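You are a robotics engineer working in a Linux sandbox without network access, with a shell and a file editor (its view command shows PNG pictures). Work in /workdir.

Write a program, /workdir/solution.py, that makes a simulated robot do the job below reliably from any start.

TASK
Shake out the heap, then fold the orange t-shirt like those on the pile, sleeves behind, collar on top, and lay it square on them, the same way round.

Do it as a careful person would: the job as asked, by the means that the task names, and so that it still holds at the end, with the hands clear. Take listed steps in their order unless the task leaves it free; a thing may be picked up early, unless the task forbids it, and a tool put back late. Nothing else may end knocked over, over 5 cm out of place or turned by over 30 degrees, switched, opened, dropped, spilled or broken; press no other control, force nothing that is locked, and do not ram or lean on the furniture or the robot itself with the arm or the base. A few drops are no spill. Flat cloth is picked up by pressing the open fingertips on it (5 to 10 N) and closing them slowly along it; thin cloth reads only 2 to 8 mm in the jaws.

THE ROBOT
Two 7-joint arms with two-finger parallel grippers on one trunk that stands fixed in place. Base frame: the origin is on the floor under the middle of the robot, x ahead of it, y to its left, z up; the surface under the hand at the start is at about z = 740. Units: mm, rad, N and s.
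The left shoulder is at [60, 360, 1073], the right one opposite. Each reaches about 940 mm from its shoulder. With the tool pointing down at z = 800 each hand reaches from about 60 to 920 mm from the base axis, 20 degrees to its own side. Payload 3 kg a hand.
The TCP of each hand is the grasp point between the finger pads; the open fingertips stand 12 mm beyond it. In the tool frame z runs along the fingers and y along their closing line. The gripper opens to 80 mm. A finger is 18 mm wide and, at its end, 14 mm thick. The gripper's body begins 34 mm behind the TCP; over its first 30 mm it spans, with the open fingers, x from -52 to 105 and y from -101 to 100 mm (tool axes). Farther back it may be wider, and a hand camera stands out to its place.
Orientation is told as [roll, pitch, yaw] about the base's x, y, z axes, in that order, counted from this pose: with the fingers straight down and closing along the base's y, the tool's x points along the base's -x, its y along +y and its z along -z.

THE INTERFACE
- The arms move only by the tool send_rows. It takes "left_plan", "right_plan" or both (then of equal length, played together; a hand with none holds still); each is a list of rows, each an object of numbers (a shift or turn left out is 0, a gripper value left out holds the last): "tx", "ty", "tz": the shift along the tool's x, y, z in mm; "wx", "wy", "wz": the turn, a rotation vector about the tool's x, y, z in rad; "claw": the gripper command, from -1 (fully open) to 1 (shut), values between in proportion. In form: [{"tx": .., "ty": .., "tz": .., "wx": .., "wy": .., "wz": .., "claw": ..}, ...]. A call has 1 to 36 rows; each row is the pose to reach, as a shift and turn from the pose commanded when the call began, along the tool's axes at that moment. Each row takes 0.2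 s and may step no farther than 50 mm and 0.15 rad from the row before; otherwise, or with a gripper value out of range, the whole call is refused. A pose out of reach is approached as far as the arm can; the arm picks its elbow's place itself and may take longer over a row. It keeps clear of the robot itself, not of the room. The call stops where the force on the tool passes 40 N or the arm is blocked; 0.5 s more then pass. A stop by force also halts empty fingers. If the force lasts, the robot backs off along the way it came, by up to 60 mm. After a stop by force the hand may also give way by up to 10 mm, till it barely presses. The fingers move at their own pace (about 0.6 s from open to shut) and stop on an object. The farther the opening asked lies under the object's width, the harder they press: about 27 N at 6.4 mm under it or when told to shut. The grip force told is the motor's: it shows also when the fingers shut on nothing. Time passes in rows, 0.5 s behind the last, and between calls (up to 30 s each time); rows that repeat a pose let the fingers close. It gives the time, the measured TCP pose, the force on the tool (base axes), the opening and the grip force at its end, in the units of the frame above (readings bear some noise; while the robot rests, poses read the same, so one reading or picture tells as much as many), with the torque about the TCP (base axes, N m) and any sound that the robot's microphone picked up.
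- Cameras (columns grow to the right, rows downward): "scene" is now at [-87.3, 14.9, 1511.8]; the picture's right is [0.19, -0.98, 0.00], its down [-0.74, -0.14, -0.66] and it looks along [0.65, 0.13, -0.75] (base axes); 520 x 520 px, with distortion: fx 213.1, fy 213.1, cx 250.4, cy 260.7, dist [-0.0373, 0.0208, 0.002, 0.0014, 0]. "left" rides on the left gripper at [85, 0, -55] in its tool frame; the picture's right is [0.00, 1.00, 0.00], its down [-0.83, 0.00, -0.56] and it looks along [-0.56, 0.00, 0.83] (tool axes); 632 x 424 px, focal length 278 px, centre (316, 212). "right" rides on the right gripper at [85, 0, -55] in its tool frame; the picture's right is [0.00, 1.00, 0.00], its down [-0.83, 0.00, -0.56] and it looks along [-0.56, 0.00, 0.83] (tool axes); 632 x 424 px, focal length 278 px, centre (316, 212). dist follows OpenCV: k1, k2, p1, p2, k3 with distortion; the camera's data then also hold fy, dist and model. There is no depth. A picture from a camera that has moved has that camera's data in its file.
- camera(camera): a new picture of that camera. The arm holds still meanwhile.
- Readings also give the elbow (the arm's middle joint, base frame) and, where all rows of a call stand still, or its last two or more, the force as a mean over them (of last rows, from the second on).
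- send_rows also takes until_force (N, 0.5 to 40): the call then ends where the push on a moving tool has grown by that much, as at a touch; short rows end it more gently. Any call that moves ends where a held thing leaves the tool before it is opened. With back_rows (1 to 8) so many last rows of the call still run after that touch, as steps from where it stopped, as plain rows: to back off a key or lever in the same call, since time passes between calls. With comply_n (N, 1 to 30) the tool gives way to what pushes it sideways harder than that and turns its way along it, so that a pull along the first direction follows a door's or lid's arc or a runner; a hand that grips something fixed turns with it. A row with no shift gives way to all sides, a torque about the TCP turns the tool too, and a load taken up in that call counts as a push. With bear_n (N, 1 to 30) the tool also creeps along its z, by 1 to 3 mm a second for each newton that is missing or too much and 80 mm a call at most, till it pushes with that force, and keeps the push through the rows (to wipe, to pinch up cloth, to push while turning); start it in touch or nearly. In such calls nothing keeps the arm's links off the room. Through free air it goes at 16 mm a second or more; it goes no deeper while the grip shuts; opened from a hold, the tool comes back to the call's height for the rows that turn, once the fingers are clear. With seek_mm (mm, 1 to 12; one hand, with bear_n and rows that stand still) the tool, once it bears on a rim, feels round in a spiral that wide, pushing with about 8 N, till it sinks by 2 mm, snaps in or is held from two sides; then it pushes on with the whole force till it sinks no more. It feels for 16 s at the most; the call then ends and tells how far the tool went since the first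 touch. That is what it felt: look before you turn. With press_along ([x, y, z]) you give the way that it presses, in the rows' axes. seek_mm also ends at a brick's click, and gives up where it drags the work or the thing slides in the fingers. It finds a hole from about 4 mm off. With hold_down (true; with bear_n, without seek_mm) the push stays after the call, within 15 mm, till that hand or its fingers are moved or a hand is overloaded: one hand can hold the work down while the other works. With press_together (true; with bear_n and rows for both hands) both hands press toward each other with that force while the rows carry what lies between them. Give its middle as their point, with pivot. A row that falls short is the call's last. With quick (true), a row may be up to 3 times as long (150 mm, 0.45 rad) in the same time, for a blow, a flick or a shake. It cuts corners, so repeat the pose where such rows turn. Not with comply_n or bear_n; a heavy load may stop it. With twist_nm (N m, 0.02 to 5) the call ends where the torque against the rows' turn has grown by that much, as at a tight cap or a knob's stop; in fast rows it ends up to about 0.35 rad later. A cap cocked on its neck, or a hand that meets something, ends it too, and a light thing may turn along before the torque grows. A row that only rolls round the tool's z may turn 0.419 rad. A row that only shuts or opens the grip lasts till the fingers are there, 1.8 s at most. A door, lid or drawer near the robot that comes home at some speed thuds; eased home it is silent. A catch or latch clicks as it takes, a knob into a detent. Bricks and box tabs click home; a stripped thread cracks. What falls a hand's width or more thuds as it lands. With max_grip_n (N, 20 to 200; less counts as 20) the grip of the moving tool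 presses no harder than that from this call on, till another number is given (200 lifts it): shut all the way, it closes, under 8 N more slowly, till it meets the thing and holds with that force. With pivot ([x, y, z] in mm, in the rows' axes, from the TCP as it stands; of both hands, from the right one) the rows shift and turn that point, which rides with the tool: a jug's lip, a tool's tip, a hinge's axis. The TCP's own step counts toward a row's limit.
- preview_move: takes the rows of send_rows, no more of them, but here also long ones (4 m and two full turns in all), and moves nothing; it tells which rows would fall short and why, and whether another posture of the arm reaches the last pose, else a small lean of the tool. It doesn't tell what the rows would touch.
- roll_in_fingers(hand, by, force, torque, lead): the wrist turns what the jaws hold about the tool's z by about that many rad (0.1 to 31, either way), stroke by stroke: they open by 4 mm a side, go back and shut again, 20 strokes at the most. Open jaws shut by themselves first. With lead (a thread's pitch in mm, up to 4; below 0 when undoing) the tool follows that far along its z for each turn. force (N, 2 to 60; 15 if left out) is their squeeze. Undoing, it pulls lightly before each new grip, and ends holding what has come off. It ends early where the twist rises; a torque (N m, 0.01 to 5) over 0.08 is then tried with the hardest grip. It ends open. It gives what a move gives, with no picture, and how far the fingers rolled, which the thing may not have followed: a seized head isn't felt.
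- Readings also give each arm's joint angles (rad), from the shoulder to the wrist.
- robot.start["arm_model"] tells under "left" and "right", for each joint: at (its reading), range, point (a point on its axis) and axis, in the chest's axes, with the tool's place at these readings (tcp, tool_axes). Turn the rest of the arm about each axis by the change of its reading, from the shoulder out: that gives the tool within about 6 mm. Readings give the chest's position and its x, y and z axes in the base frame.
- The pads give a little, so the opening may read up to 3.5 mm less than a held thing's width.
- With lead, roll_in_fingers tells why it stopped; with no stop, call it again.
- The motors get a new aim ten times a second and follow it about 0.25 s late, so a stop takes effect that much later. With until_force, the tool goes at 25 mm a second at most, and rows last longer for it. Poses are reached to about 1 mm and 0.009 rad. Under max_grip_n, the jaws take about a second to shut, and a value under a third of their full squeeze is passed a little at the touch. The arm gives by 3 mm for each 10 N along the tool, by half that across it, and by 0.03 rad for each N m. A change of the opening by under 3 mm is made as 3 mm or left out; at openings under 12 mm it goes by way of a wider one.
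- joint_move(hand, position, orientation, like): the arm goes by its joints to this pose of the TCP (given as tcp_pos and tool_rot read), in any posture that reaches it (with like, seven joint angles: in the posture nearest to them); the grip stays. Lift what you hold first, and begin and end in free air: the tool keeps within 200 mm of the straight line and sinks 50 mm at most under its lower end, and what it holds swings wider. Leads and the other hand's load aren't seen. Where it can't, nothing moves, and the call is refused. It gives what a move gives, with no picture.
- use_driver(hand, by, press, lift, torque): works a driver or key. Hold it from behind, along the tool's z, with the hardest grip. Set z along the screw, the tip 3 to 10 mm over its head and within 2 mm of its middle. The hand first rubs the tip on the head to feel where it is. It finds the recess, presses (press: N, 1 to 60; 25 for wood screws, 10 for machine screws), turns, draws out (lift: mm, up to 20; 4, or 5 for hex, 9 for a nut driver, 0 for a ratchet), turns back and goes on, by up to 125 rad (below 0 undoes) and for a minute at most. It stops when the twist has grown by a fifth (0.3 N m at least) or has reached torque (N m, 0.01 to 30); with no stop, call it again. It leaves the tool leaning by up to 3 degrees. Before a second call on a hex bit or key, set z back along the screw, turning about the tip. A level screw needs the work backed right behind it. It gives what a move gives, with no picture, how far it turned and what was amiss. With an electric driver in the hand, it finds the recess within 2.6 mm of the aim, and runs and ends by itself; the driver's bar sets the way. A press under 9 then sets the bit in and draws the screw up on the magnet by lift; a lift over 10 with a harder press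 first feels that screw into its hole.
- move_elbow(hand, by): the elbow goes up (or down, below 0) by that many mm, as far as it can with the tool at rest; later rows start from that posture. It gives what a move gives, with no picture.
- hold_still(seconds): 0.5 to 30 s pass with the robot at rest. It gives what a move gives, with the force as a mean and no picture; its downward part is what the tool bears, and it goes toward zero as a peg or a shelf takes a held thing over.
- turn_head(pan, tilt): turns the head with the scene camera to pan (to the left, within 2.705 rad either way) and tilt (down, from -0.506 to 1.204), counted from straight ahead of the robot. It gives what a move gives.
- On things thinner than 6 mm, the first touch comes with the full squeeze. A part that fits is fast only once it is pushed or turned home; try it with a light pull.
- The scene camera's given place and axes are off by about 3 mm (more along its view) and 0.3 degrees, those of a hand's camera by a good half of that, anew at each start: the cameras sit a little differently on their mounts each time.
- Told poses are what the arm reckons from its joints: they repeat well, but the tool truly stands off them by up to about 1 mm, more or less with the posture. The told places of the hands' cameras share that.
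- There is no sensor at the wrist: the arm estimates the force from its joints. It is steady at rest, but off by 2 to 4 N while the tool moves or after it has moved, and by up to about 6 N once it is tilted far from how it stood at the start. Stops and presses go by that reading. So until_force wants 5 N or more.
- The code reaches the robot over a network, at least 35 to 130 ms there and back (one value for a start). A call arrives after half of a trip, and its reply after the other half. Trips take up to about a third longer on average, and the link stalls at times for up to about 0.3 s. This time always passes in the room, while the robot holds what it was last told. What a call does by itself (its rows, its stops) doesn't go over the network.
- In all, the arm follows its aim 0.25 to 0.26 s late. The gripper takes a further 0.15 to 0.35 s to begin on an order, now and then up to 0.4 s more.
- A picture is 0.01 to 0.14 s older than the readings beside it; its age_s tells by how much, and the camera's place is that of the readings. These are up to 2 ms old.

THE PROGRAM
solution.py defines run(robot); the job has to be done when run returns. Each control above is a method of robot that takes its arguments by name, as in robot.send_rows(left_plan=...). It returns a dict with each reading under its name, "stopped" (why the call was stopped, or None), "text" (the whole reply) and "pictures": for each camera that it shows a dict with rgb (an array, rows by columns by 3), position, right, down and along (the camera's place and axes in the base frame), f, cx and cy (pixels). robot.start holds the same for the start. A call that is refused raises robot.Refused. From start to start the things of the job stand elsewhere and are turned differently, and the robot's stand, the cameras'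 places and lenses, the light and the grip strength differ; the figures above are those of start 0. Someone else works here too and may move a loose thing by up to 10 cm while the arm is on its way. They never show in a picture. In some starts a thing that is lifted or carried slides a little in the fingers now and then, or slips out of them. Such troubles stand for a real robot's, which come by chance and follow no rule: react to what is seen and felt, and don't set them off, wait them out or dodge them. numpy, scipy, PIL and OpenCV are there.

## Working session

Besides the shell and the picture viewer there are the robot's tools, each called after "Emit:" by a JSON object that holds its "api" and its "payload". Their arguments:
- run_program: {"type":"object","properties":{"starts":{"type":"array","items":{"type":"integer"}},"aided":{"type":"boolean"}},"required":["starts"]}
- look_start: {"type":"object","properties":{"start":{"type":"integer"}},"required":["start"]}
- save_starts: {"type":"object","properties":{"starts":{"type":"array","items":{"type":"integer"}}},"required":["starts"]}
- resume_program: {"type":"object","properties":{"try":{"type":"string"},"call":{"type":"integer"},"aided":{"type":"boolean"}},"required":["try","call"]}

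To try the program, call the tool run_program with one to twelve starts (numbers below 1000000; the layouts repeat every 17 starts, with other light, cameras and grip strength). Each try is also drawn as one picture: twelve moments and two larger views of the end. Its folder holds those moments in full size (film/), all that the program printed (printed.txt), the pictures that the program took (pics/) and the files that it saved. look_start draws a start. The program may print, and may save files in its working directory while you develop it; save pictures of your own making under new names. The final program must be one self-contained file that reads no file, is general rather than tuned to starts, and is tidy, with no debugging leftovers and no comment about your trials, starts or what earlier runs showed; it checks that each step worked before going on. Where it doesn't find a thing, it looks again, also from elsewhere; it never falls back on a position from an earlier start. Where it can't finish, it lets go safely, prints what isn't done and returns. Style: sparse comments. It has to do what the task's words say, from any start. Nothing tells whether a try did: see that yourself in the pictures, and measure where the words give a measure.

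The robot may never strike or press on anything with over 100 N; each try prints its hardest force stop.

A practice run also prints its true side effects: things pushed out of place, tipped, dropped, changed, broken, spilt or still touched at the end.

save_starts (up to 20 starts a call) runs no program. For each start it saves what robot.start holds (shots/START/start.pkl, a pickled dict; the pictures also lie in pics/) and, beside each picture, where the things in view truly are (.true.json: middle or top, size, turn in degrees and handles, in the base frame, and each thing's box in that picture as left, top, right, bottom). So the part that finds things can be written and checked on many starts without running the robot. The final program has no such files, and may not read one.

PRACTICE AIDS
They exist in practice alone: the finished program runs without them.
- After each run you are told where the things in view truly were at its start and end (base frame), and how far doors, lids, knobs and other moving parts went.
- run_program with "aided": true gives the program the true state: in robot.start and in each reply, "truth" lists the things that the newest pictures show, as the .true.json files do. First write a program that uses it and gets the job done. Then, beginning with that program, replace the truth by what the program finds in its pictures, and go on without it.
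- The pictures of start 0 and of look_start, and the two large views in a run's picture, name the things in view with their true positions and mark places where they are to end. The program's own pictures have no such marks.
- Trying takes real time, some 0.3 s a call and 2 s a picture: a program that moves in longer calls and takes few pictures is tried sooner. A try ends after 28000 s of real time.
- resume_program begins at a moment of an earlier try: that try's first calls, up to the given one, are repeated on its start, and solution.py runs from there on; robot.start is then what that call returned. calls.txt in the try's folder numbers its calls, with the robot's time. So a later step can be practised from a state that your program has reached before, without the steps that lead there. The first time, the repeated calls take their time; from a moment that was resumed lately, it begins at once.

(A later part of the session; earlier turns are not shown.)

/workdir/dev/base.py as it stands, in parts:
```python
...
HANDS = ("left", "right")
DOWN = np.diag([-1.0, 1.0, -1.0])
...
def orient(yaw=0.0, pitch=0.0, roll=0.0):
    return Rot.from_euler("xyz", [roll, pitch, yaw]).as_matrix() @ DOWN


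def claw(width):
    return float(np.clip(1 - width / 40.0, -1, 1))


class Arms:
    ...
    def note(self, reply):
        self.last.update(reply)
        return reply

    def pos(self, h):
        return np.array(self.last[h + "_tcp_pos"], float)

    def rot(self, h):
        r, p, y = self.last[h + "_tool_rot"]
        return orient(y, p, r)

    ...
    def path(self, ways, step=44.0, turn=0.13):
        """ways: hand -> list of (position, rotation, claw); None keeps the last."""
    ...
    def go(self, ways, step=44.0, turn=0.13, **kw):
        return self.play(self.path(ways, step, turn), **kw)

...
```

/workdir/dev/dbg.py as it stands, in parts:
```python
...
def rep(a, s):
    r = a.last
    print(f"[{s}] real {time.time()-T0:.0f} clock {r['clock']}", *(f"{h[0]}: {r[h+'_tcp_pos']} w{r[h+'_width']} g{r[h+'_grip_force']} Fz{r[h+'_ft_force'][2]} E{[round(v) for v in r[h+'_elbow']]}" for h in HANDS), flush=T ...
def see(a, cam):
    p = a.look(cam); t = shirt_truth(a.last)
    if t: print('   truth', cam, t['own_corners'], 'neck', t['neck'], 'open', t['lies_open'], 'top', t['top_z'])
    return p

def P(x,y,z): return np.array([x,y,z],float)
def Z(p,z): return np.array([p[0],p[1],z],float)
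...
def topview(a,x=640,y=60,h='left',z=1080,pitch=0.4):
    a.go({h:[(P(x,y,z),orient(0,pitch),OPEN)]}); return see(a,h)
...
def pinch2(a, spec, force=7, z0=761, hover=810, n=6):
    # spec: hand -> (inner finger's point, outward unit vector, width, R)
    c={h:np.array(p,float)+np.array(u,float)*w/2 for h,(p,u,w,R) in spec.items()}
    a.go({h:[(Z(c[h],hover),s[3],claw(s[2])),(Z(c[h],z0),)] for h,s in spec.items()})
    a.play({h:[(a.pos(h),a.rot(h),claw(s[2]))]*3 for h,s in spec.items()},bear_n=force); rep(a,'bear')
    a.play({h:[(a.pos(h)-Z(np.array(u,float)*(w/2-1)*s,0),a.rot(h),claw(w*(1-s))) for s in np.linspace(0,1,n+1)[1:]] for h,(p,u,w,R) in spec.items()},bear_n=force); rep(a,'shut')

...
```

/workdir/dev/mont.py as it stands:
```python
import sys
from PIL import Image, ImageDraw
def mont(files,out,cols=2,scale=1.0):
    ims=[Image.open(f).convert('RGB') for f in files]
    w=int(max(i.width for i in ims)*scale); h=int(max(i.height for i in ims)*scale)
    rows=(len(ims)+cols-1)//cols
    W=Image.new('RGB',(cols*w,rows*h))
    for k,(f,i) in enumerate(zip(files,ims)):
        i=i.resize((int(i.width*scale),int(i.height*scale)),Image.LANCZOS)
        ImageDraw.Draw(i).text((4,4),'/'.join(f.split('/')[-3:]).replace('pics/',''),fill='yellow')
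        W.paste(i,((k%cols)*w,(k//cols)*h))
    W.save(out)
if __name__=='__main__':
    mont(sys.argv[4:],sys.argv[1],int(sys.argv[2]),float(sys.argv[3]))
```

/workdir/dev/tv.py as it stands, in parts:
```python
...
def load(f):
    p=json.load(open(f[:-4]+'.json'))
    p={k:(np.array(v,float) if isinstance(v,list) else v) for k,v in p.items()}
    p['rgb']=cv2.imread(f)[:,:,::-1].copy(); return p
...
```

```bash
cd /workdir; python3 -c "
import pickle,json,numpy as np
s=pickle.load(open('shots/0/start.pkl','rb'))
print([k for k in s])
m=s['arm_model']
print(json.dumps(m,default=lambda o:np.asarray(o).tolist())[:3500])
print(s['text'][:1500])
for i in range(17):
    s=pickle.load(open(f'shots/{i}/start.pkl','rb'))
    t=json.load(open(f'shots/{i}/pics/000_scene.true.json'))['things'] if __import__('os').path.exists(f'shots/{i}/pics/000_scene.true.json') else []
    sh=[x for x in t if x['name']=='orange t-shirt']
    if sh:
        c=np.array(sh[0]['own_corners']); d=c[3]-c[2]
        print(i,sh[0]['centre'],'sleeve dir',round(np.degrees(np.arctan2(d[1],d[0]))),s['left_tcp_pos'],s['right_tcp_pos'],s['left_elbow'],s['head pan, tilt'])
"; tail -20 runs/013_start0/calls.txt
```

```text
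['stopped', 'text', 'clock', 'left_tcp_pos', 'left_tool_rot', 'left_ft_force', 'left_ft_torque', 'left_width', 'left_grip_force', 'left_joint angles', 'left_elbow', 'right_tcp_pos', 'right_tool_rot', 'right_ft_force', 'right_ft_torque', 'right_width', 'right_grip_force', 'right_joint angles', 'right_elbow', 'chest position', 'chest axes', 'head pan, tilt', 'pictures', 'arm_model']
{"left": {"at": [0.09233, 0.04241, -0.00559, 2.02511, -0.00175, 1.07582, 0.08901], "range": [[-2.86234, 2.86234], [-1.72788, 1.72788], [-2.86234, 2.86234], [0.10472, 3.03687], [-2.86234, 2.86234], [-0.57596, 3.12414], [-3.64774, 2.07694]], "point": [[60.0, 360.0, 0.0], [60.0, 360.0, 0.0], [73.3, 358.8, 315.7], [155.4, 351.6, 312.2], [530.9, 319.0, 201.8], [530.9, 319.0, 201.8], [618.4, 311.6, 94.6]], "axis": [[0.0, 0.0, -1.0], [0.0921, 0.9957, 0.0], [-0.0422, 0.0039, -0.9991], [0.0866, 0.9962, 0.0002], [-0.8759, 0.076, 0.4765], [0.0874, 0.9962, 0.0018], [0.0015, -0.002, 1.0]], "slides": [false, false, false, false, false, false, false], "tcp": [618.3, 311.8, -5.4], "tool_axes": [[-1.0, -0.0015, 0.0015], [-0.0015, 1.0, 0.002], [-0.0015, 0.002, -1.0]]}, "right": {"at": [0.31259, 0.18919, 0.08692, 1.94203, -0.01902, 1.01159, 0.40806], "range": [[-2.86234, 2.86234], [-1.72788, 1.72788], [-2.86234, 2.86234], [0.10472, 3.03687], [-2.86234, 2.86234], [-0.57596, 3.12414], [-3.64774, 2.07694]], "point": [[60.0, -360.0, 0.0], [60.0, -360.0, 0.0], [116.5, -341.7, 310.4], [191.1, -310.1, 294.9], [530.6, -165.0, 161.0], [530.6, -165.0, 161.0], [611.4, -130.0, 53.9]], "axis": [[0.0, 0.0, 1.0], [-0.3076, 0.9515, 0.0], [0.1789, 0.0578, 0.9822], [-0.3875, 0.9217, 0.0163], [0.7778, 0.3364, -0.5309], [-0.3969, 0.9179, 0.0002], [-0.0005, 0.0, -1.0]], "slides": [false, false, false, false, false, false, false], "tcp":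 [611.3, -130.0, -46.1], "tool_axes": [[-1.0, 0.0, 0.0005], [0.0, 1.0, 0.0], [-0.0005, 0.0, -1.0]]}}
clock: 0.0
left_tcp_pos: [618.2, 311.7, 1067.7]
left_tool_rot: [0.002, 0.001, 0.002]
left_ft_force: [0.0, 0.0, 0.0]
left_ft_torque: [0.0, 0.0, 0.0]
left_width: 80.0
left_grip_force: 0.0
left_joint angles: [0.093, 0.042, -0.005, 2.025, -0.002, 1.075, 0.089]
left_elbow: [155.2, 352.1, 1385.1]
right_tcp_pos: [611.4, -129.9, 1027.0]
right_tool_rot: [0.0, 0.0, 0.0]
right_ft_force: [0.0, 0.0, 0.0]
right_ft_torque: [0.0, 0.0, 0.0]
right_width: 80.0
right_grip_force: 0.0
right_joint angles: [0.312, 0.188, 0.087, 1.943, -0.019, 1.012, 0.408]
right_elbow: [191.0, -310.0, 1368.0]
chest position: [-0.1, 0.1, 1073.2]
chest axes: [[1.0, 0.0, 0.0], [0.0, 1.0, 0.0], [0.0, 0.0, 1.0]]
head pan, tilt: [0.192, 0.852]
0 [534.0, 140.0, 772.0] sleeve dir 107 [618.2, 311.7, 1067.7] [611.4, -129.9, 1027.0] [155.2, 352.1, 1385.1] [0.192, 0.852]
1 [482.0, 195.0, 772.0] sleeve dir 113 [471.6, 454.5, 1009.8] [521.8, -23.3, 1013.4] [48.1, 354.1, 1399.1] [0.106, 0.932]
2 [673.0, 88.0, 772.0] sleeve dir 127 [592.3, 311.7, 1039.6] [495.3, -142.6, 1112.1] [140.1, 353.1, 1389.9] [0.168, 0.773]
3 [514.0, 79.0, 772.0] sleeve dir 126 [469.0, 259.5, 1109.2] [478.0, -192.7, 1108.6] [6.0, 354.1, 1395.1] [0.248, 0.871]
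4 [702.0, 152.0, 772.0] sleeve dir 128 [433.8, 300.7, 1065.9] [632.3, -168.0, 1078.3] [-25.8, 361.0, 1388.1] [-0.037, 0.756]
5 [598.0, 320.0, 772.0] sleeve dir 111 [425.8, 541.9, 1060.4] [407.3, 51.8, 1082.8] [15.1, 335.9, 1395.8] [0.304, 0.724]
6 [690.0, 148.0, 772.0] sleeve dir 118 [575.0, 383.6, 1016.7] [566.4, -191.3, 1011.5] [131.9, 363.0, 1392.3] [0.035, 0.881]
7 [475.0, 85.0, 772.0] sleeve dir 108 [439.6, 288.0, 1036.4] [575.9, -173.7, 1100.0] [-4.9, 358.0, 1392.8] [0.38, 0.78]
8 [618.0, 128.0, 772.0] sleeve dir 144 [471.4, 285.5, 1076.7] [612.9, -197.0, 1092.8] [11.9, 355.0, 1396.0] [-0.108, 0.773]
9 [750.0, 128.0, 772.0] sleeve dir 96 [493.1, 246.9, 1045.3] [597.5, -218.6, 1067.8] [53.1, 348.9, 1399.0] [0.065, 0.92]
10 [657.0, 37.0, 772.0] sleeve dir 110 [528.1, 220.2, 1014.4] [564.4, -230.7, 1003.1] [104.9, 342.0, 1395.9] [0.042, 0.78]
11 [564.0, 153.0, 772.0] sleeve dir 112 [555.1, 279.4, 1079.3] [622.2, -140.8, 1038.0] [95.8, 350.9, 1397.0] [0.246, 0.838]
12 [626.0, 102.0, 772.0] sleeve dir 105 [516.5, 290.2, 1066.7] [655.3, -213.2, 1008.2] [60.1, 353.1, 1400.0] [0.042, 0.892]
13 [636.0, 65.0, 772.0] sleeve dir 122 [563.9, 335.3, 1093.7] [525.4, -200.0, 1043.4] [96.1, 355.1, 1398.0] [0.103, 0.6]
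14 [635.0, 208.0, 772.0] sleeve dir 105 [467.5, 312.5, 1036.2] [658.8, -185.1, 1047.5] [20.9, 358.0, 1396.9] [0.112, 0.679]
15 [709.0, 128.0, 772.0] sleeve dir 131 [572.9, 367.2, 1097.8] [593.5, -127.7, 1038.6] [103.0, 361.1, 1396.8] [0.241, 0.75]
16 [530.0, 96.0, 772.0] sleeve dir 100 [550.6, 346.8, 1010.9] [533.0, -202.1, 1004.4] [113.1, 357.9, 1395.0] [0.141, 0.712]
75 145.2 s send_rows
76 147.4 s send_rows
77 148.7 s send_rows
78 150.5 s send_rows
79 151.3 s send_rows
80 151.5 s camera
81 152.7 s send_rows
82 152.8 s camera
83 154.7 s send_rows
84 154.8 s camera
85 154.9 s camera
86 155.1 s camera
87 157.5 s send_rows
88 157.6 s camera
89 159.5 s send_rows
90 159.6 s camera
91 160.9 s send_rows
92 163.0 s send_rows
93 166.4 s send_rows
94 166.7 s camera
```

```bash
cd /workdir; cat >> dev/base.py <<'EOF'


class Chain:
    """Kinematics of one arm, from the robot's own model."""

    def __init__(self, start, h):
        m = start["arm_model"][h]
        chest, axes = np.array(start["chest position"]), np.array(start["chest axes"])
        self.at, self.range = np.array(m["at"]), np.array(m["range"])
        self.point = np.array(m["point"]) @ axes + chest
        self.axis = np.array(m["axis"]) @ axes
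        self.axis /= np.linalg.norm(self.axis, axis=1)[:, None]
        self.tcp = np.array(m["tcp"]) @ axes + chest
        r, p, y = start[h + "_tool_rot"]
        self.tool = orient(y, p, r)
        self.shoulder = self.point[0]

    def forward(self, q):
        r, t, points = np.eye(3), np.zeros(3), []
        for turn, p in zip(Rot.from_rotvec(self.axis * (q - self.at)[:, None]).as_matrix(), self.point):
            points.append(r @ p + t)
            r, t = r @ turn, t + r @ (p - turn @ p)
        return r @ self.tcp + t, r @ self.tool, points

    def solve(self, pos, rot, swivel=0.0):
        def error(q):
            p, r, _ = self.forward(q)
            return np.r_[p - pos, 300 * Rot.from_matrix(r @ rot.T).as_rotvec(), 3 * (q[2] - swivel)]
        low, high = self.range[:, 0] + 0.05, self.range[:, 1] - 0.05
        fit = optimize.least_squares(error, np.clip(self.at, low, high), bounds=(low, high), max_nfev=60)
        return fit.x, float(np.linalg.norm(fit.fun[:6]))


def euler(rot):
    return [float(v) for v in Rot.from_matrix(rot @ DOWN).as_euler("xyz")]
EOF
cat >> dev/dbg.py <<'EOF'
def jm(a,ch,h,p,R,sw=0.0):
    q,e=ch[h].solve(np.array(p,float),R,sw)
    try:
        r=a.note(a.robot.joint_move(hand=h,position=[float(v) for v in p],orientation=euler(R),like=[float(v) for v in q]))
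    except a.robot.Refused as ex:
        print('refused',ex); return
    print('   jm want',np.round(q,2),round(e,1),'got',r[h+'_joint angles'],r['stopped'])
EOF
cat > dev/e9.py <<'EOF'

def run(robot):
    a = Arms(robot); rep(a,'start'); print('arm_model' in robot.start, robot.start['left_joint angles'])
    import pickle
    s0=robot.start if 'arm_model' in robot.start else pickle.load(open('/workdir/shots/0/start.pkl','rb'))
    ch={h:Chain(s0,h) for h in HANDS}
    RL = orient(-math.pi/2)
    jm(a,ch,'right',P(420,-330,950),orient(1.1,-0.9)); rep(a,'jm')
    jm(a,ch,'left',P(576,27,900),RL); rep(a,'jm')
    pinch2(a,{'left':((556,27),(1,0),40,RL)},z0=764,hover=820)
    a.go({'left':[(P(545,27,820),),(P(500,27,900),),(P(470,27,1020),)]}); rep(a,'up'); see(a,'right'); print(a.last['left_joint angles'])
    d=np.array([0.92,-0.39]); c=np.array([546,414]); R=orient(-math.pi/2-0.4)
    a.go({'left':[(Z(c+d*110,1020),R)]}); rep(a,'over'); print(a.last['left_joint angles'])
    jm(a,ch,'right',P(450,0,950),orient(1.3,-0.8)); rep(a,'jm'); see(a,'right')
    a.go({'left':[(Z(c+d*110,985),R),(Z(c+d*70,930),)]},step=30); see(a,'right')
    a.go({'left':[(Z(c-d*30,850),)]},step=30); see(a,'right')
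    a.go({'left':[(Z(c-d*85,808),)]},step=30); rep(a,'laid'); see(a,'right')
    a.go({'left':[(None,None,claw(36))]}); rep(a,'open')
    a.go({'left':[(Z(c-d*85,900),),(P(500,380,1000),orient(0,0.3))]}); see(a,'right')
    topview(a,590,400,z=1000,pitch=0.6); rep(a,'end')
EOF
cat dev/base.py dev/dbg.py dev/e9.py > solution.py
python3 - <<'EOF'
import sys,pickle,time; sys.path.insert(0,'/workdir/dev')
from base import *
s=pickle.load(open('/workdir/shots/0/start.pkl','rb'))
for h in HANDS:
    c=Chain(s,h)
    for p,R in (([576,27,900],orient(-math.pi/2)),([450,0,950],orient(1.3,-0.8)),([850,-20,760],orient(0,-0.45))):
        t=time.time(); q,e=c.solve(np.array(p,float),R); print(h,np.round(q,2),round(e,1),np.round(c.forward(q)[2][3]),round(time.time()-t,3))
EOF
```

```text
left [ 0.57  0.41  0.    1.97 -0.    0.76 -1.  ] 0.0 [ 230.  250. 1329.] 0.017
left [-1.05 -1.68  1.48  1.86  0.85  1.64  1.46] 0.0 [ -26.   46. 1047.] 0.033
left [ 0.54  1.54 -0.21  0.47 -0.03  0.73  0.59] 12.6 [ 342.  213. 1001.] 0.025
right [ 1.04  0.54 -0.44  1.83  0.3   0.83  2.03] 0.0 [ 205. -183. 1306.] 0.029
right [ 0.75  0.05  0.    2.45  1.74  0.39 -2.16] 0.0 [ 131. -294. 1385.] 0.012
right [ 0.43  1.43 -0.    0.67 -0.3   0.65  0.63] 0.0 [ 355. -226. 1036.] 0.019
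```

Emit:
{"api": "resume_program", "payload": {"try": "runs/012_start0", "call": 74, "aided": true}}

```text
start 0: the program ran to its end; ended at 179 s after 21 calls; force stops 0; side effects: none; picture: runs/014_start0/film.png
truly, at the start (base frame, mm): orange t-shirt middle [534.0, 140.0, 772.0], its own corners (two of the hem, then the upper outer ends) [[456.0, 155.0, 741.0], [528.0, 145.0, 741.0], [558.0, 33.0, 741.0], [499.0, 228.0, 741.0]], the middle of its top edge [610.0, 98.0, 745.0], 21% lying open; folded orange t-shirt middle [546.0, 414.0, 771.0], turned -113.0 degrees; folded orange t-shirt middle [541.0, 412.0, 750.0], turned -116.0 degrees; honey jar middle [411.0, -295.0, 777.0], turned 0.0 degrees; jam jar middle [411.0, -371.0, 777.0], turned 0.0 degrees; gift crate middle [610.0, -485.0, 763.0], turned -90.0 degrees
truly, at the end (base frame, mm): orange t-shirt middle [537.0, 411.0, 802.0], its own corners (two of the hem, then the upper outer ends) [[630.0, 442.0, 783.0], [586.0, 373.0, 787.0], [535.0, 369.0, 812.0], [563.0, 461.0, 808.0]], the middle of its top edge [612.0, 385.0, 783.0], 25% lying open; folded orange t-shirt middle [546.0, 414.0, 771.0], turned -113.0 degrees; folded orange t-shirt middle [541.0, 412.0, 750.0], turned -116.0 degrees; honey jar middle [411.0, -295.0, 777.0], turned 0.0 degrees; jam jar middle [411.0, -371.0, 777.0], turned 0.0 degrees
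 -355, 1398]
[bear] real 30 clock 155.3 l: [576.6, 27.5, 760.9] w40.1 g0.3 Fz5.7 E[246, 161, 1254] r: [420.2, -330.2, 950.8] w26.2 g0.2 Fz-2.7 E[30, -355, 1398]
[shut] real 46 clock 157.2 l: [559.2, 27.7, 760.5] w4.2 g27.3 Fz5.0 E[238, 161, 1261] r: [420.2, -330.1, 950.8] w26.2 g0.1 Fz-2.6 E[30, -355, 1398]
[up] real 66 clock 160.2 l: [468.8, 26.1, 1018.1] w4.2 g27.0 Fz-1.9 E[124, 308, 1389] r: [420.3, -330.2, 950.7] w26.2 g0.1 Fz-2.7 E[30, -355, 1398]
   truth right [[461.0, 64.0, 807.0], [437.0, 6.0, 821.0], [467.0, -9.0, 905.0], [474.0, 59.0, 939.0]] neck [451.0, 20.0, 820.0] open 0.11 top 1026.0
[1.166, 0.0, -0.478, 2.213, -0.01, 0.929, -0.881]
[over] real 87 clock 162.9 l: [645.8, 372.6, 1018.7] w4.2 g27.0 Fz1.3 E[195, 314, 1367] r: [420.5, -329.9, 950.8] w26.2 g0.0 Fz-2.6 E[30, -355, 1398]
[0.775, 0.241, -0.84, 1.993, 0.213, 0.997, -2.129]
   jm want [ 0.75  0.05  0.    2.45  1.74  0.39 -2.16] 0.0 got [0.592, 0.044, 0.162, 2.445, 1.749, 0.382, -2.166] None
[jm] real 100 clock 165.2 l: [645.7, 372.8, 1018.5] w4.2 g26.7 Fz0.4 E[195, 314, 1367] r: [449.7, 0.3, 950.8] w26.2 g0.1 Fz-1.6 E[132, -296, 1385]
   truth right [[642.0, 430.0, 803.0], [608.0, 370.0, 819.0], [629.0, 341.0, 901.0], [662.0, 404.0, 935.0]] neck [627.0, 376.0, 821.0] open 0.11 top 1026.0
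   truth right [[640.0, 433.0, 783.0], [610.0, 369.0, 783.0], [602.0, 345.0, 824.0], [623.0, 431.0, 835.0]] neck [649.0, 372.0, 786.0] open 0.14 top 938.0
   truth right [[640.0, 433.0, 783.0], [607.0, 369.0, 785.0], [571.0, 356.0, 813.0], [593.0, 447.0, 810.0]] neck [645.0, 371.0, 785.0] open 0.22 top 865.0
[laid] real 147 clock 170.4 l: [467.9, 446.9, 808.7] w4.2 g26.7 Fz0.4 E[216, 324, 1358] r: [450.1, -0.3, 950.8] w26.2 g0.0 Fz-1.3 E[132, -296, 1385]
   truth right [[632.0, 439.0, 788.0], [586.0, 374.0, 787.0], [533.0, 371.0, 812.0], [561.0, 461.0, 808.0]] neck [612.0, 386.0, 783.0] open 0.22 top 843.0
[open] real 159 clock 171.7 l: [467.7, 446.9, 808.6] w36.3 g0.0 Fz-0.2 E[216, 324, 1358] r: [450.1, -0.3, 950.7] w26.2 g0.0 Fz-1.3 E[132, -296, 1385]
   truth right [[630.0, 442.0, 783.0], [586.0, 373.0, 787.0], [535.0, 369.0, 812.0], [563.0, 461.0, 808.0]] neck [612.0, 385.0, 783.0] open 0.25 top 834.0
   truth left [[630.0, 442.0, 783.0], [586.0, 373.0, 787.0], [535.0, 369.0, 812.0], [563.0, 461.0, 808.0]] neck [612.0, 385.0, 783.0] open 0.25 top 834.0
[end] real 178 clock 178.3 l: [589.9, 399.7, 999.8] w80.0 g0.1 Fz0.1 E[264, 305, 1322] r: [450.4, 0.3, 950.7] w26.2 g0.1 Fz-1.0 E[132, -296, 1385]
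```

```bash
cd /workdir; ls runs/014_start0/pics/*.png; python3 dev/mont.py v/m.png 3 0.9 runs/014_start0/pics/*.png
```

```text
runs/014_start0/pics/104_left.png
runs/014_start0/pics/113_right.png
runs/014_start0/pics/116_right.png
runs/014_start0/pics/118_right.png
runs/014_start0/pics/121_right.png
runs/014_start0/pics/123_right.png
runs/014_start0/pics/126_right.png
runs/014_start0/pics/129_left.png
```

View /workdir/v/m.png

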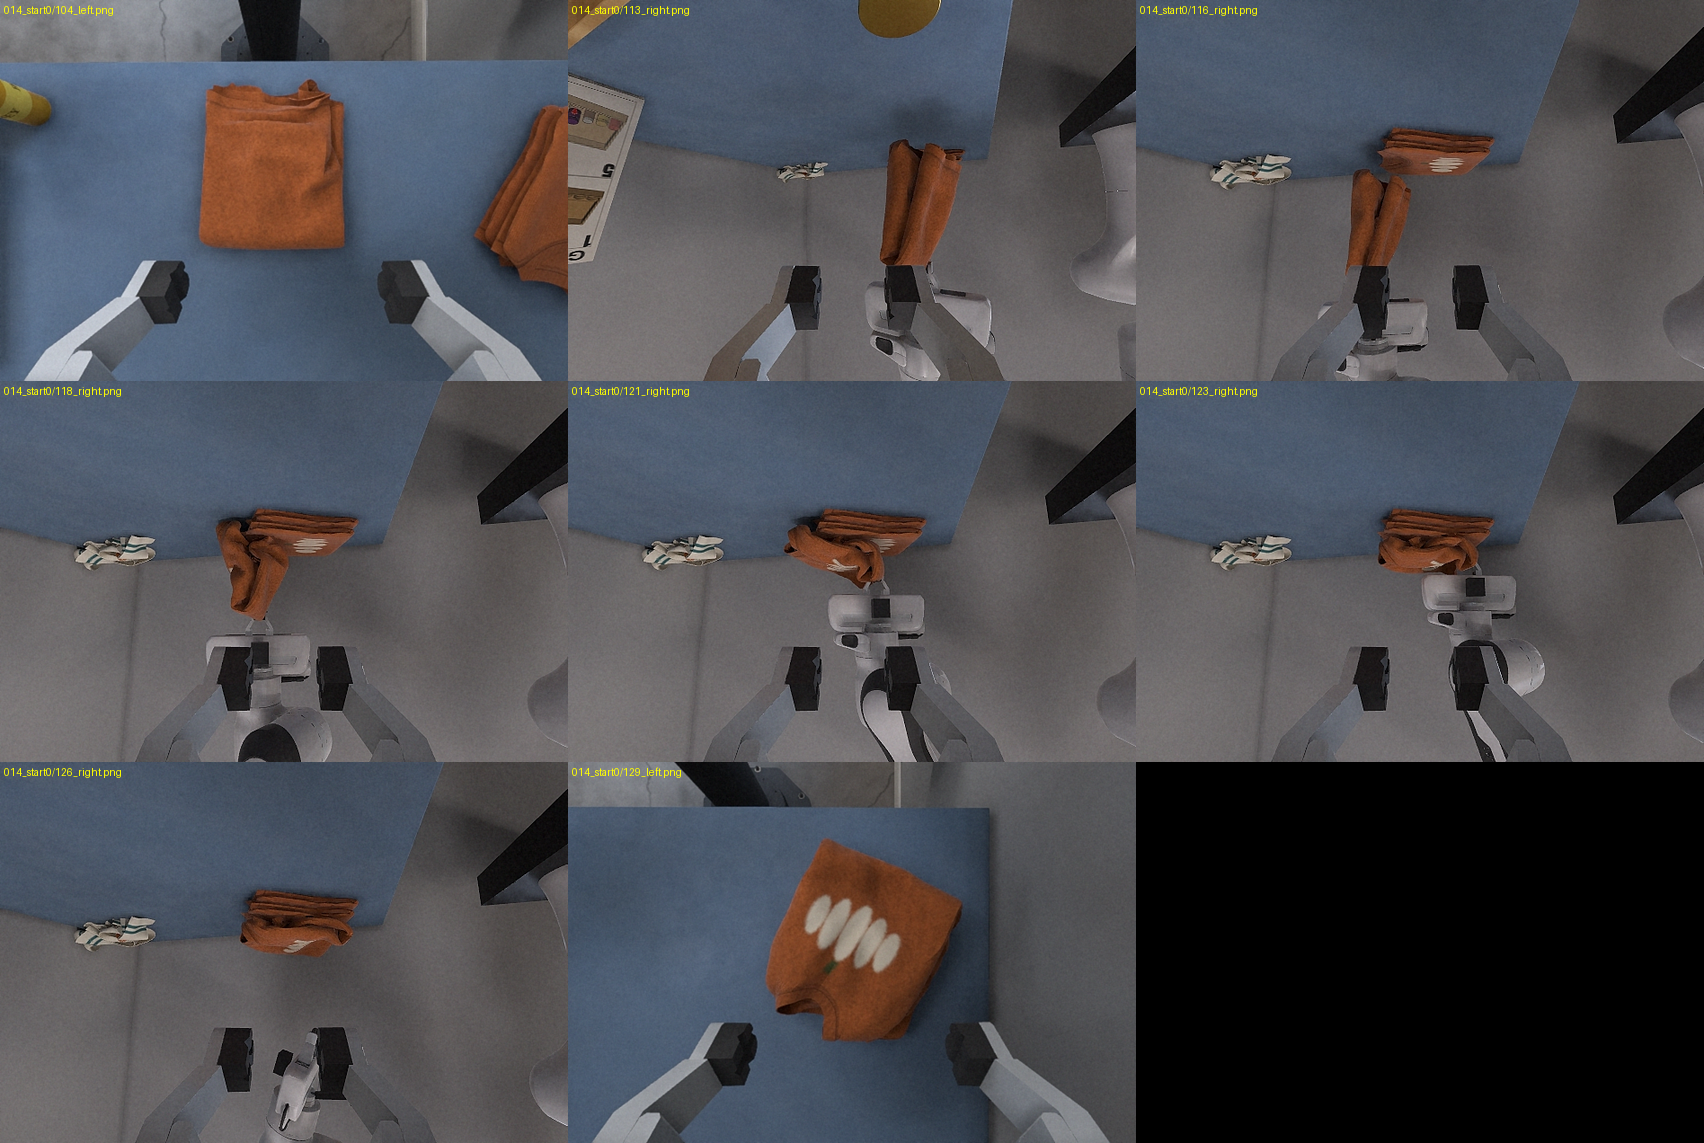

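View /workdir/runs/014_start0/film.png

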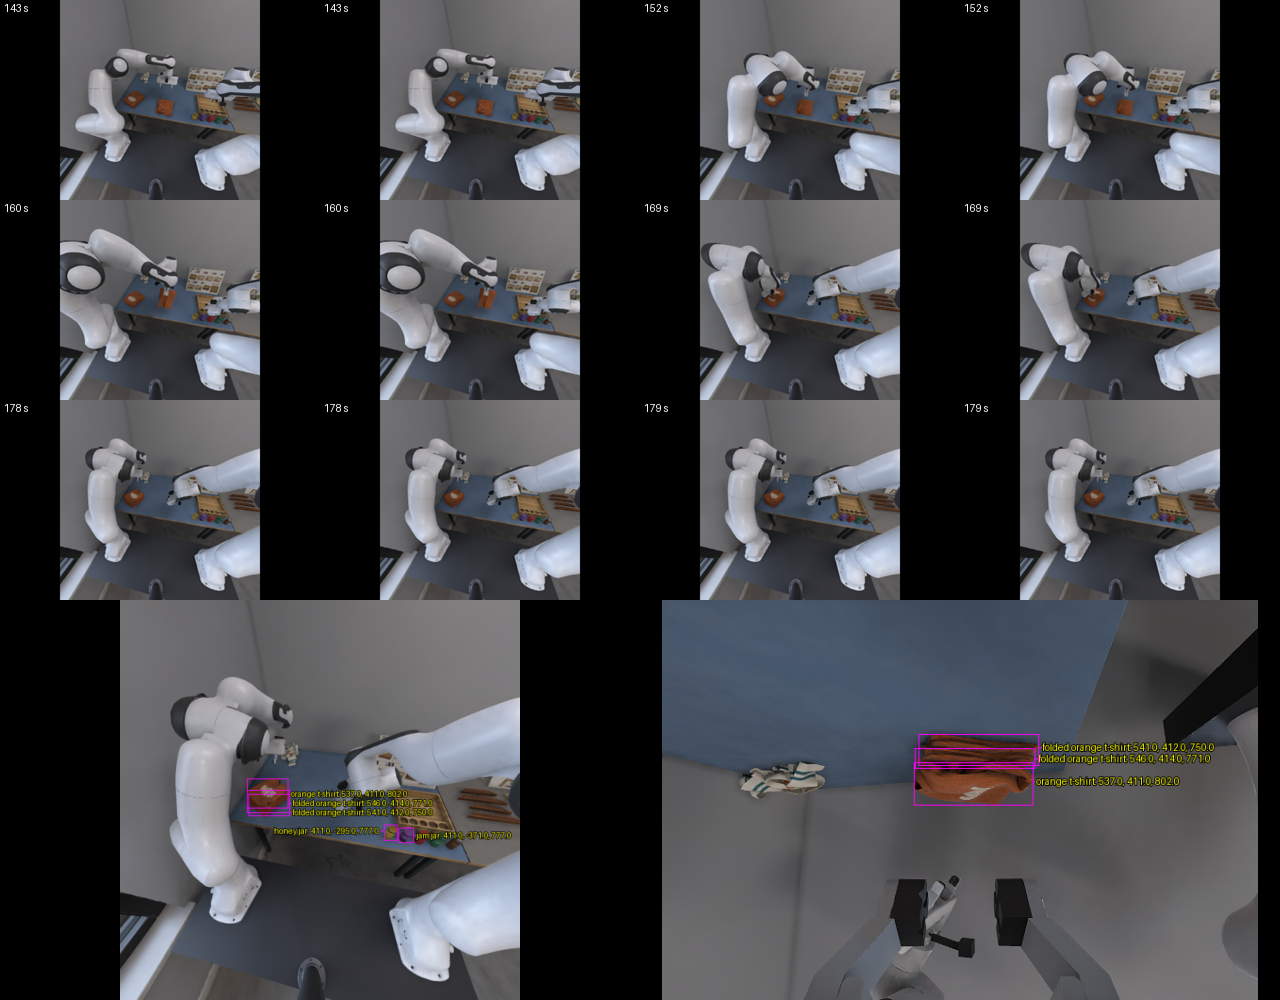

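```bash
cd /workdir; python3 - <<'EOF'
import cv2,numpy as np
ims=[]
for n,(x,y) in zip((113,116,118,121,123,126),((395,230),(270,240),(290,200),(295,190),(325,180),(330,180))):
    im=cv2.imread(f'runs/014_start0/pics/{n}_right.png')[y-90:y+90,x-100:x+100][::-1,::-1]
    ims.append(cv2.resize(np.clip(im*1.5,0,255).astype(np.uint8),None,fx=2.5,fy=2.5,interpolation=cv2.INTER_CUBIC))
cv2.imwrite('v/a.png',np.vstack([np.hstack(ims[:3]),np.hstack(ims[3:])]))
EOF
python3 dev/tv.py v/m.png 1 2 380,720,250,580,805 runs/014_start0/pics/129_left.png
```

```text
(no output)
```

View /workdir/v/a.png

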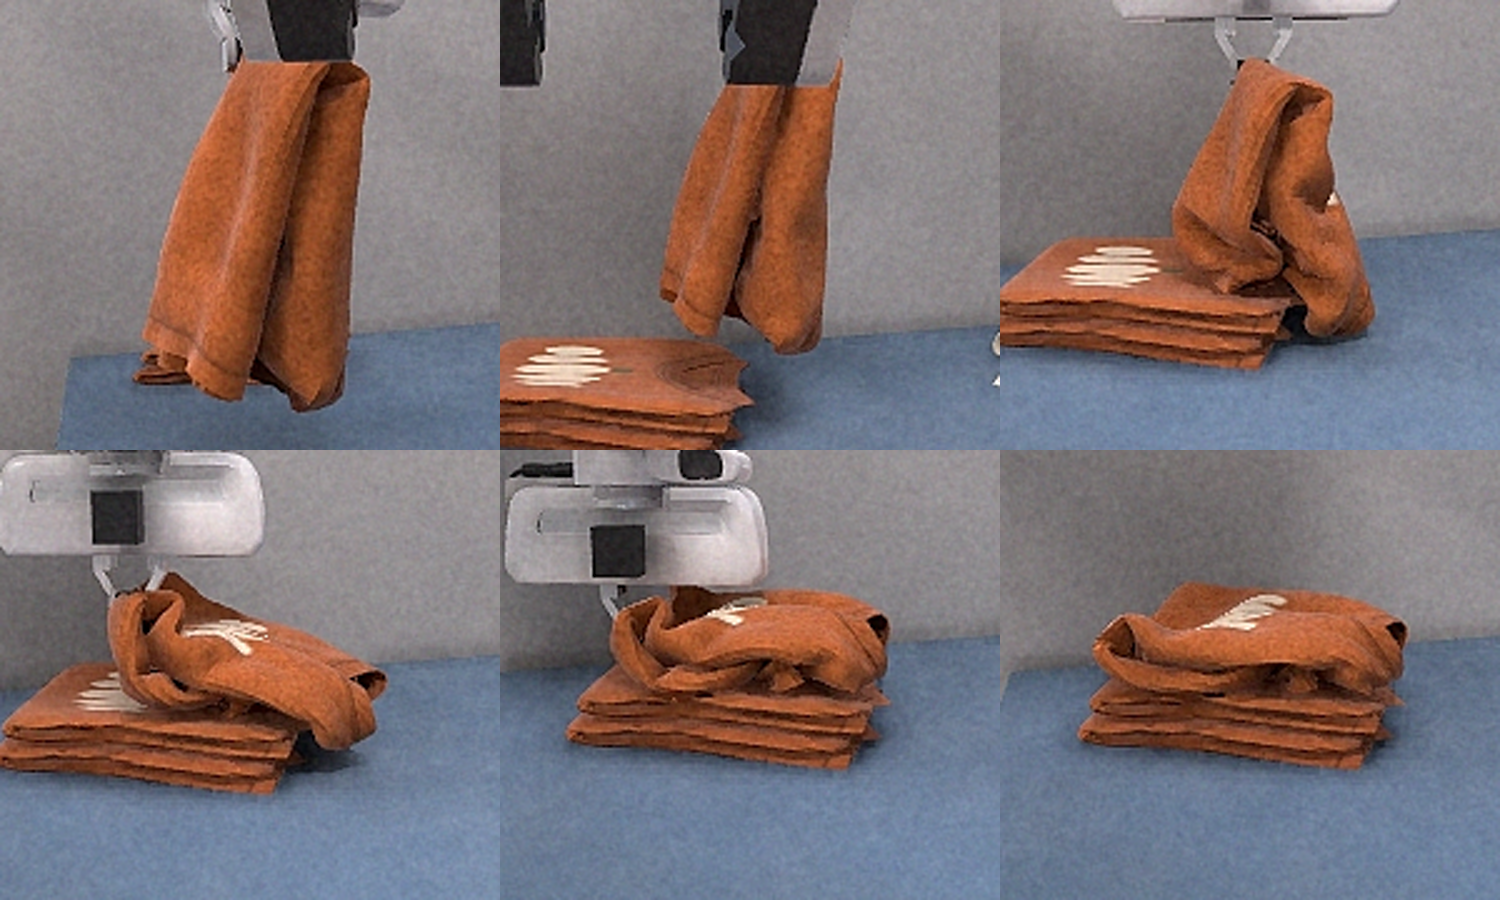

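View /workdir/v/m.png

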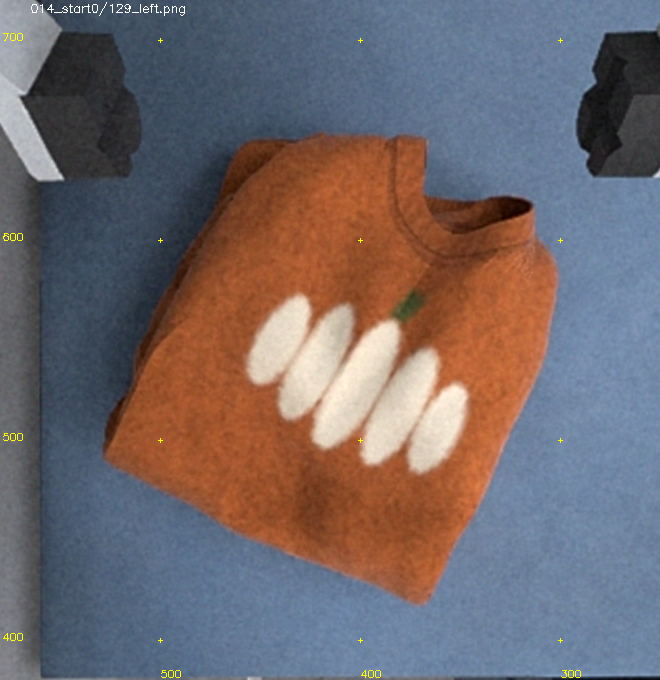

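```bash
cd /workdir; cat > dev/e10.py <<'EOF'

def run(robot):
    a = Arms(robot); rep(a,'start')
    ch={h:Chain(robot.start,h) for h in HANDS}
    RL, RR = orient(-math.pi/2,-0.3), orient(math.pi/2,-0.3)
    jm(a,ch,'left',P(576,110,900),RL); jm(a,ch,'right',P(576,-60,900),RR); rep(a,'jm')
    pinch2(a,{'left':((556,92),(1,0),36,RL),'right':((556,-40),(1,0),36,RR)},z0=766,hover=820)
    def both(c,z,th,half=68):
        n=np.array([-math.sin(th),math.cos(th)]); Rz=Rot.from_euler('z',th).as_matrix()
        return {'left':(Z(np.array(c)+n*half,z),Rz@RL),'right':(Z(np.array(c)-n*half,z),Rz@RR)}
    def seq(*ps): return {h:[p[h] for p in ps] for h in HANDS}
    a.go(seq(both((545,26),820,0),both((500,26),900,0),both((470,26),1010,0))); rep(a,'up'); see(a,'scene'); see(a,'left')
    th=-0.4; d=np.array([math.cos(th),math.sin(th)]); c=np.array([520,130])
    a.go(seq(both(c+d*130,1010,th),both(c+d*125,960,th))); rep(a,'over'); see(a,'scene')
    a.go(seq(both(c+d*70,915,th),both(c-d*30,835,th),both(c-d*85,772,th)),step=30); rep(a,'laid'); see(a,'left')
    a.go({h:[(None,None,claw(34))] for h in HANDS}); rep(a,'open')
    a.go({h:[(a.pos(h)+Z(-d*10,100),)] for h in HANDS})
    jm(a,ch,'right',P(400,-280,850),orient(1.2,-0.9)); see(a,'right')
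    jm(a,ch,'left',P(560,130,1000),orient(0,0.6)); topview(a,560,130,z=1000,pitch=0.6); rep(a,'end')
EOF
cat dev/base.py dev/dbg.py dev/e10.py > solution.py
```

```text
(no output)
```

Emit:
{"api": "resume_program", "payload": {"try": "runs/012_start0", "call": 74, "aided": true}}

```text
start 0: the program ran to its end; ended at 182 s after 19 calls; force stops 0; side effects: none; picture: runs/015_start0/film.png
truly, at the start (base frame, mm): orange t-shirt middle [534.0, 140.0, 772.0], its own corners (two of the hem, then the upper outer ends) [[456.0, 155.0, 741.0], [528.0, 145.0, 741.0], [558.0, 33.0, 741.0], [499.0, 228.0, 741.0]], the middle of its top edge [610.0, 98.0, 745.0], 21% lying open; folded orange t-shirt middle [546.0, 414.0, 771.0], turned -113.0 degrees; folded orange t-shirt middle [541.0, 412.0, 750.0], turned -116.0 degrees; honey jar middle [411.0, -295.0, 777.0], turned 0.0 degrees; jam jar middle [411.0, -371.0, 777.0], turned 0.0 degrees; gift crate middle [610.0, -485.0, 763.0], turned -90.0 degrees
truly, at the end (base frame, mm): orange t-shirt middle [503.0, 129.0, 755.0], its own corners (two of the hem, then the upper outer ends) [[629.0, 178.0, 746.0], [556.0, 62.0, 747.0], [502.0, 84.0, 758.0], [524.0, 166.0, 762.0]], the middle of its top edge [609.0, 67.0, 742.0], 29% lying open; honey jar middle [411.0, -295.0, 777.0], turned 0.0 degrees; jam jar middle [411.0, -371.0, 777.0], turned 0.0 degrees; pillar candle middle [411.0, -447.0, 781.0], turned 0.0 degrees; tea tin middle [411.0, -523.0, 780.0], turned 0.0 degrees; gift crate middle [610.0, -485.0, 763.0], turned -90.0 degrees; cinnamon tin middle [411.0, -599.0, 782.0], turned 0.0 degrees; folded orange t-shirt middle [546.0, 414.0, 771.0], turned -113.0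 degrees; folded orange t-shirt middle [541.0, 412.0, 750.0], turned -116.0 degrees
 -0.408, 2.183, 0.686, 0.649, -1.684] None
   jm want [ 0.5   0.34  0.    2.13  0.49  0.58 -1.48] 0.0 got [0.485, 0.337, 0.009, 2.131, 0.487, 0.585, -1.471] None
[jm] real 12 clock 153.2 l: [576.0, 109.9, 900.1] w80.0 g0.0 Fz-1.5 E[200, 258, 1350] r: [576.0, -60.0, 900.5] w26.2 g0.1 Fz-0.9 E[221, -274, 1344]
[bear] real 40 clock 157.8 l: [574.2, 90.7, 761.8] w35.7 g0.1 Fz6.9 E[306, 296, 1278] r: [576.4, -38.4, 761.7] w36.3 g0.2 Fz6.4 E[291, -239, 1269]
[shut] real 59 clock 159.7 l: [560.6, 90.8, 761.7] w6.7 g17.1 Fz7.7 E[302, 297, 1283] r: [560.9, -39.3, 761.2] w8.2 g13.3 Fz9.3 E[287, -241, 1275]
[up] real 87 clock 162.7 l: [467.8, 92.9, 1005.5] w6.5 g16.3 Fz-1.9 E[81, 323, 1397] r: [468.2, -39.9, 1005.4] w7.8 g11.5 Fz-2.7 E[109, -322, 1394]
   truth scene [[449.0, 84.0, 801.0], [456.0, -10.0, 813.0], [470.0, -19.0, 896.0], [472.0, 63.0, 924.0]] neck [481.0, 12.0, 793.0] open 0.08 top 1016.0
   truth left [[456.0, 85.0, 801.0], [462.0, -9.0, 813.0], [473.0, -19.0, 896.0], [474.0, 63.0, 925.0]] neck [488.0, 13.0, 794.0] open 0.08 top 1016.0
[over] real 111 clock 164.9 l: [661.9, 144.8, 960.9] w6.3 g15.1 Fz-0.9 E[263, 336, 1328] r: [609.7, 19.1, 960.2] w7.8 g11.9 Fz0.1 E[223, -256, 1336]
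   truth scene [[655.0, 151.0, 755.0], [616.0, 47.0, 767.0], [621.0, 35.0, 849.0], [655.0, 112.0, 867.0]] neck [646.0, 54.0, 745.0] open 0.08 top 970.0
[laid] real 140 clock 167.9 l: [469.3, 225.7, 772.0] w6.3 g15.6 Fz2.6 E[256, 358, 1335] r: [415.3, 100.9, 772.5] w8.0 g11.8 Fz-0.9 E[221, -173, 1287]
   truth left [[629.0, 177.0, 746.0], [554.0, 63.0, 749.0], [499.0, 85.0, 757.0], [522.0, 167.0, 761.0]] neck [607.0, 66.0, 742.0] open 0.27 top 783.0
[open] real 157 clock 170.1 l: [469.1, 226.0, 771.8] w34.2 g0.1 Fz0.6 E[255, 358, 1335] r: [413.5, 100.4, 772.0] w33.8 g0.0 Fz-2.8 E[221, -173, 1287]
   jm want [-0.04  0.   -0.    2.85  1.66  0.84 -2.78] 0.0 got [0.079, 0.002, -0.119, 2.854, 1.663, 0.836, -2.775] None
   truth right [[629.0, 178.0, 746.0], [556.0, 62.0, 747.0], [502.0, 84.0, 758.0], [524.0, 166.0, 762.0]] neck [609.0, 67.0, 742.0] open 0.29 top 783.0
   jm want [ 0.43  0.09  0.    2.16 -0.    0.89  0.44] 0.0 got [0.049, 0.452, 0.365, 1.637, 0.08, 1.632, 0.407] None
   truth left [[629.0, 178.0, 746.0], [556.0, 62.0, 747.0], [502.0, 84.0, 758.0], [524.0, 166.0, 762.0]] neck [609.0, 67.0, 742.0] open 0.29 top 783.0
[end] real 171 clock 181.9 l: [559.9, 129.7, 1000.7] w79.8 g0.0 Fz-2.2 E[265, 321, 1324] r: [399.8, -279.4, 850.1] w34.0 g0.0 Fz-2.6 E[143, -363, 1389]
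```

```bash
cd /workdir; cat runs/015_start0/printed.txt; python3 dev/mont.py v/m.png 3 0.9 runs/015_start0/pics/*.png
```

```text
[start] real 1 clock 143.2 l: [560.6, 39.0, 980.0] w80.0 g0.1 Fz-3.9 E[327, 343, 1260] r: [448.1, -381.4, 999.0] w26.2 g0.1 Fz-1.6 E[15, -437, 1387]
   jm want [ 0.27  0.34  0.    2.19  1.34  0.89 -2.35] 0.0 got [0.819, 0.316, -0.408, 2.183, 0.686, 0.649, -1.684] None
   jm want [ 0.5   0.34  0.    2.13  0.49  0.58 -1.48] 0.0 got [0.485, 0.337, 0.009, 2.131, 0.487, 0.585, -1.471] None
[jm] real 12 clock 153.2 l: [576.0, 109.9, 900.1] w80.0 g0.0 Fz-1.5 E[200, 258, 1350] r: [576.0, -60.0, 900.5] w26.2 g0.1 Fz-0.9 E[221, -274, 1344]
[bear] real 40 clock 157.8 l: [574.2, 90.7, 761.8] w35.7 g0.1 Fz6.9 E[306, 296, 1278] r: [576.4, -38.4, 761.7] w36.3 g0.2 Fz6.4 E[291, -239, 1269]
[shut] real 59 clock 159.7 l: [560.6, 90.8, 761.7] w6.7 g17.1 Fz7.7 E[302, 297, 1283] r: [560.9, -39.3, 761.2] w8.2 g13.3 Fz9.3 E[287, -241, 1275]
[up] real 87 clock 162.7 l: [467.8, 92.9, 1005.5] w6.5 g16.3 Fz-1.9 E[81, 323, 1397] r: [468.2, -39.9, 1005.4] w7.8 g11.5 Fz-2.7 E[109, -322, 1394]
   truth scene [[449.0, 84.0, 801.0], [456.0, -10.0, 813.0], [470.0, -19.0, 896.0], [472.0, 63.0, 924.0]] neck [481.0, 12.0, 793.0] open 0.08 top 1016.0
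   truth left [[456.0, 85.0, 801.0], [462.0, -9.0, 813.0], [473.0, -19.0, 896.0], [474.0, 63.0, 925.0]] neck [488.0, 13.0, 794.0] open 0.08 top 1016.0
[over] real 111 clock 164.9 l: [661.9, 144.8, 960.9] w6.3 g15.1 Fz-0.9 E[263, 336, 1328] r: [609.7, 19.1, 960.2] w7.8 g11.9 Fz0.1 E[223, -256, 1336]
   truth scene [[655.0, 151.0, 755.0], [616.0, 47.0, 767.0], [621.0, 35.0, 849.0], [655.0, 112.0, 867.0]] neck [646.0, 54.0, 745.0] open 0.08 top 970.0
[laid] real 140 clock 167.9 l: [469.3, 225.7, 772.0] w6.3 g15.6 Fz2.6 E[256, 358, 1335] r: [415.3, 100.9, 772.5] w8.0 g11.8 Fz-0.9 E[221, -173, 1287]
   truth left [[629.0, 177.0, 746.0], [554.0, 63.0, 749.0], [499.0, 85.0, 757.0], [522.0, 167.0, 761.0]] neck [607.0, 66.0, 742.0] open 0.27 top 783.0
[open] real 157 clock 170.1 l: [469.1, 226.0, 771.8] w34.2 g0.1 Fz0.6 E[255, 358, 1335] r: [413.5, 100.4, 772.0] w33.8 g0.0 Fz-2.8 E[221, -173, 1287]
   jm want [-0.04  0.   -0.    2.85  1.66  0.84 -2.78] 0.0 got [0.079, 0.002, -0.119, 2.854, 1.663, 0.836, -2.775] None
   truth right [[629.0, 178.0, 746.0], [556.0, 62.0, 747.0], [502.0, 84.0, 758.0], [524.0, 166.0, 762.0]] neck [609.0, 67.0, 742.0] open 0.29 top 783.0
   jm want [ 0.43  0.09  0.    2.16 -0.    0.89  0.44] 0.0 got [0.049, 0.452, 0.365, 1.637, 0.08, 1.632, 0.407] None
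   truth left [[629.0, 178.0, 746.0], [556.0, 62.0, 747.0], [502.0, 84.0, 758.0], [524.0, 166.0, 762.0]] neck [609.0, 67.0, 742.0] open 0.29 top 783.0
[end] real 171 clock 181.9 l: [559.9, 129.7, 1000.7] w79.8 g0.0 Fz-2.2 E[265, 321, 1324] r: [399.8, -279.4, 850.1] w34.0 g0.0 Fz-2.6 E[143, -363, 1389]
```

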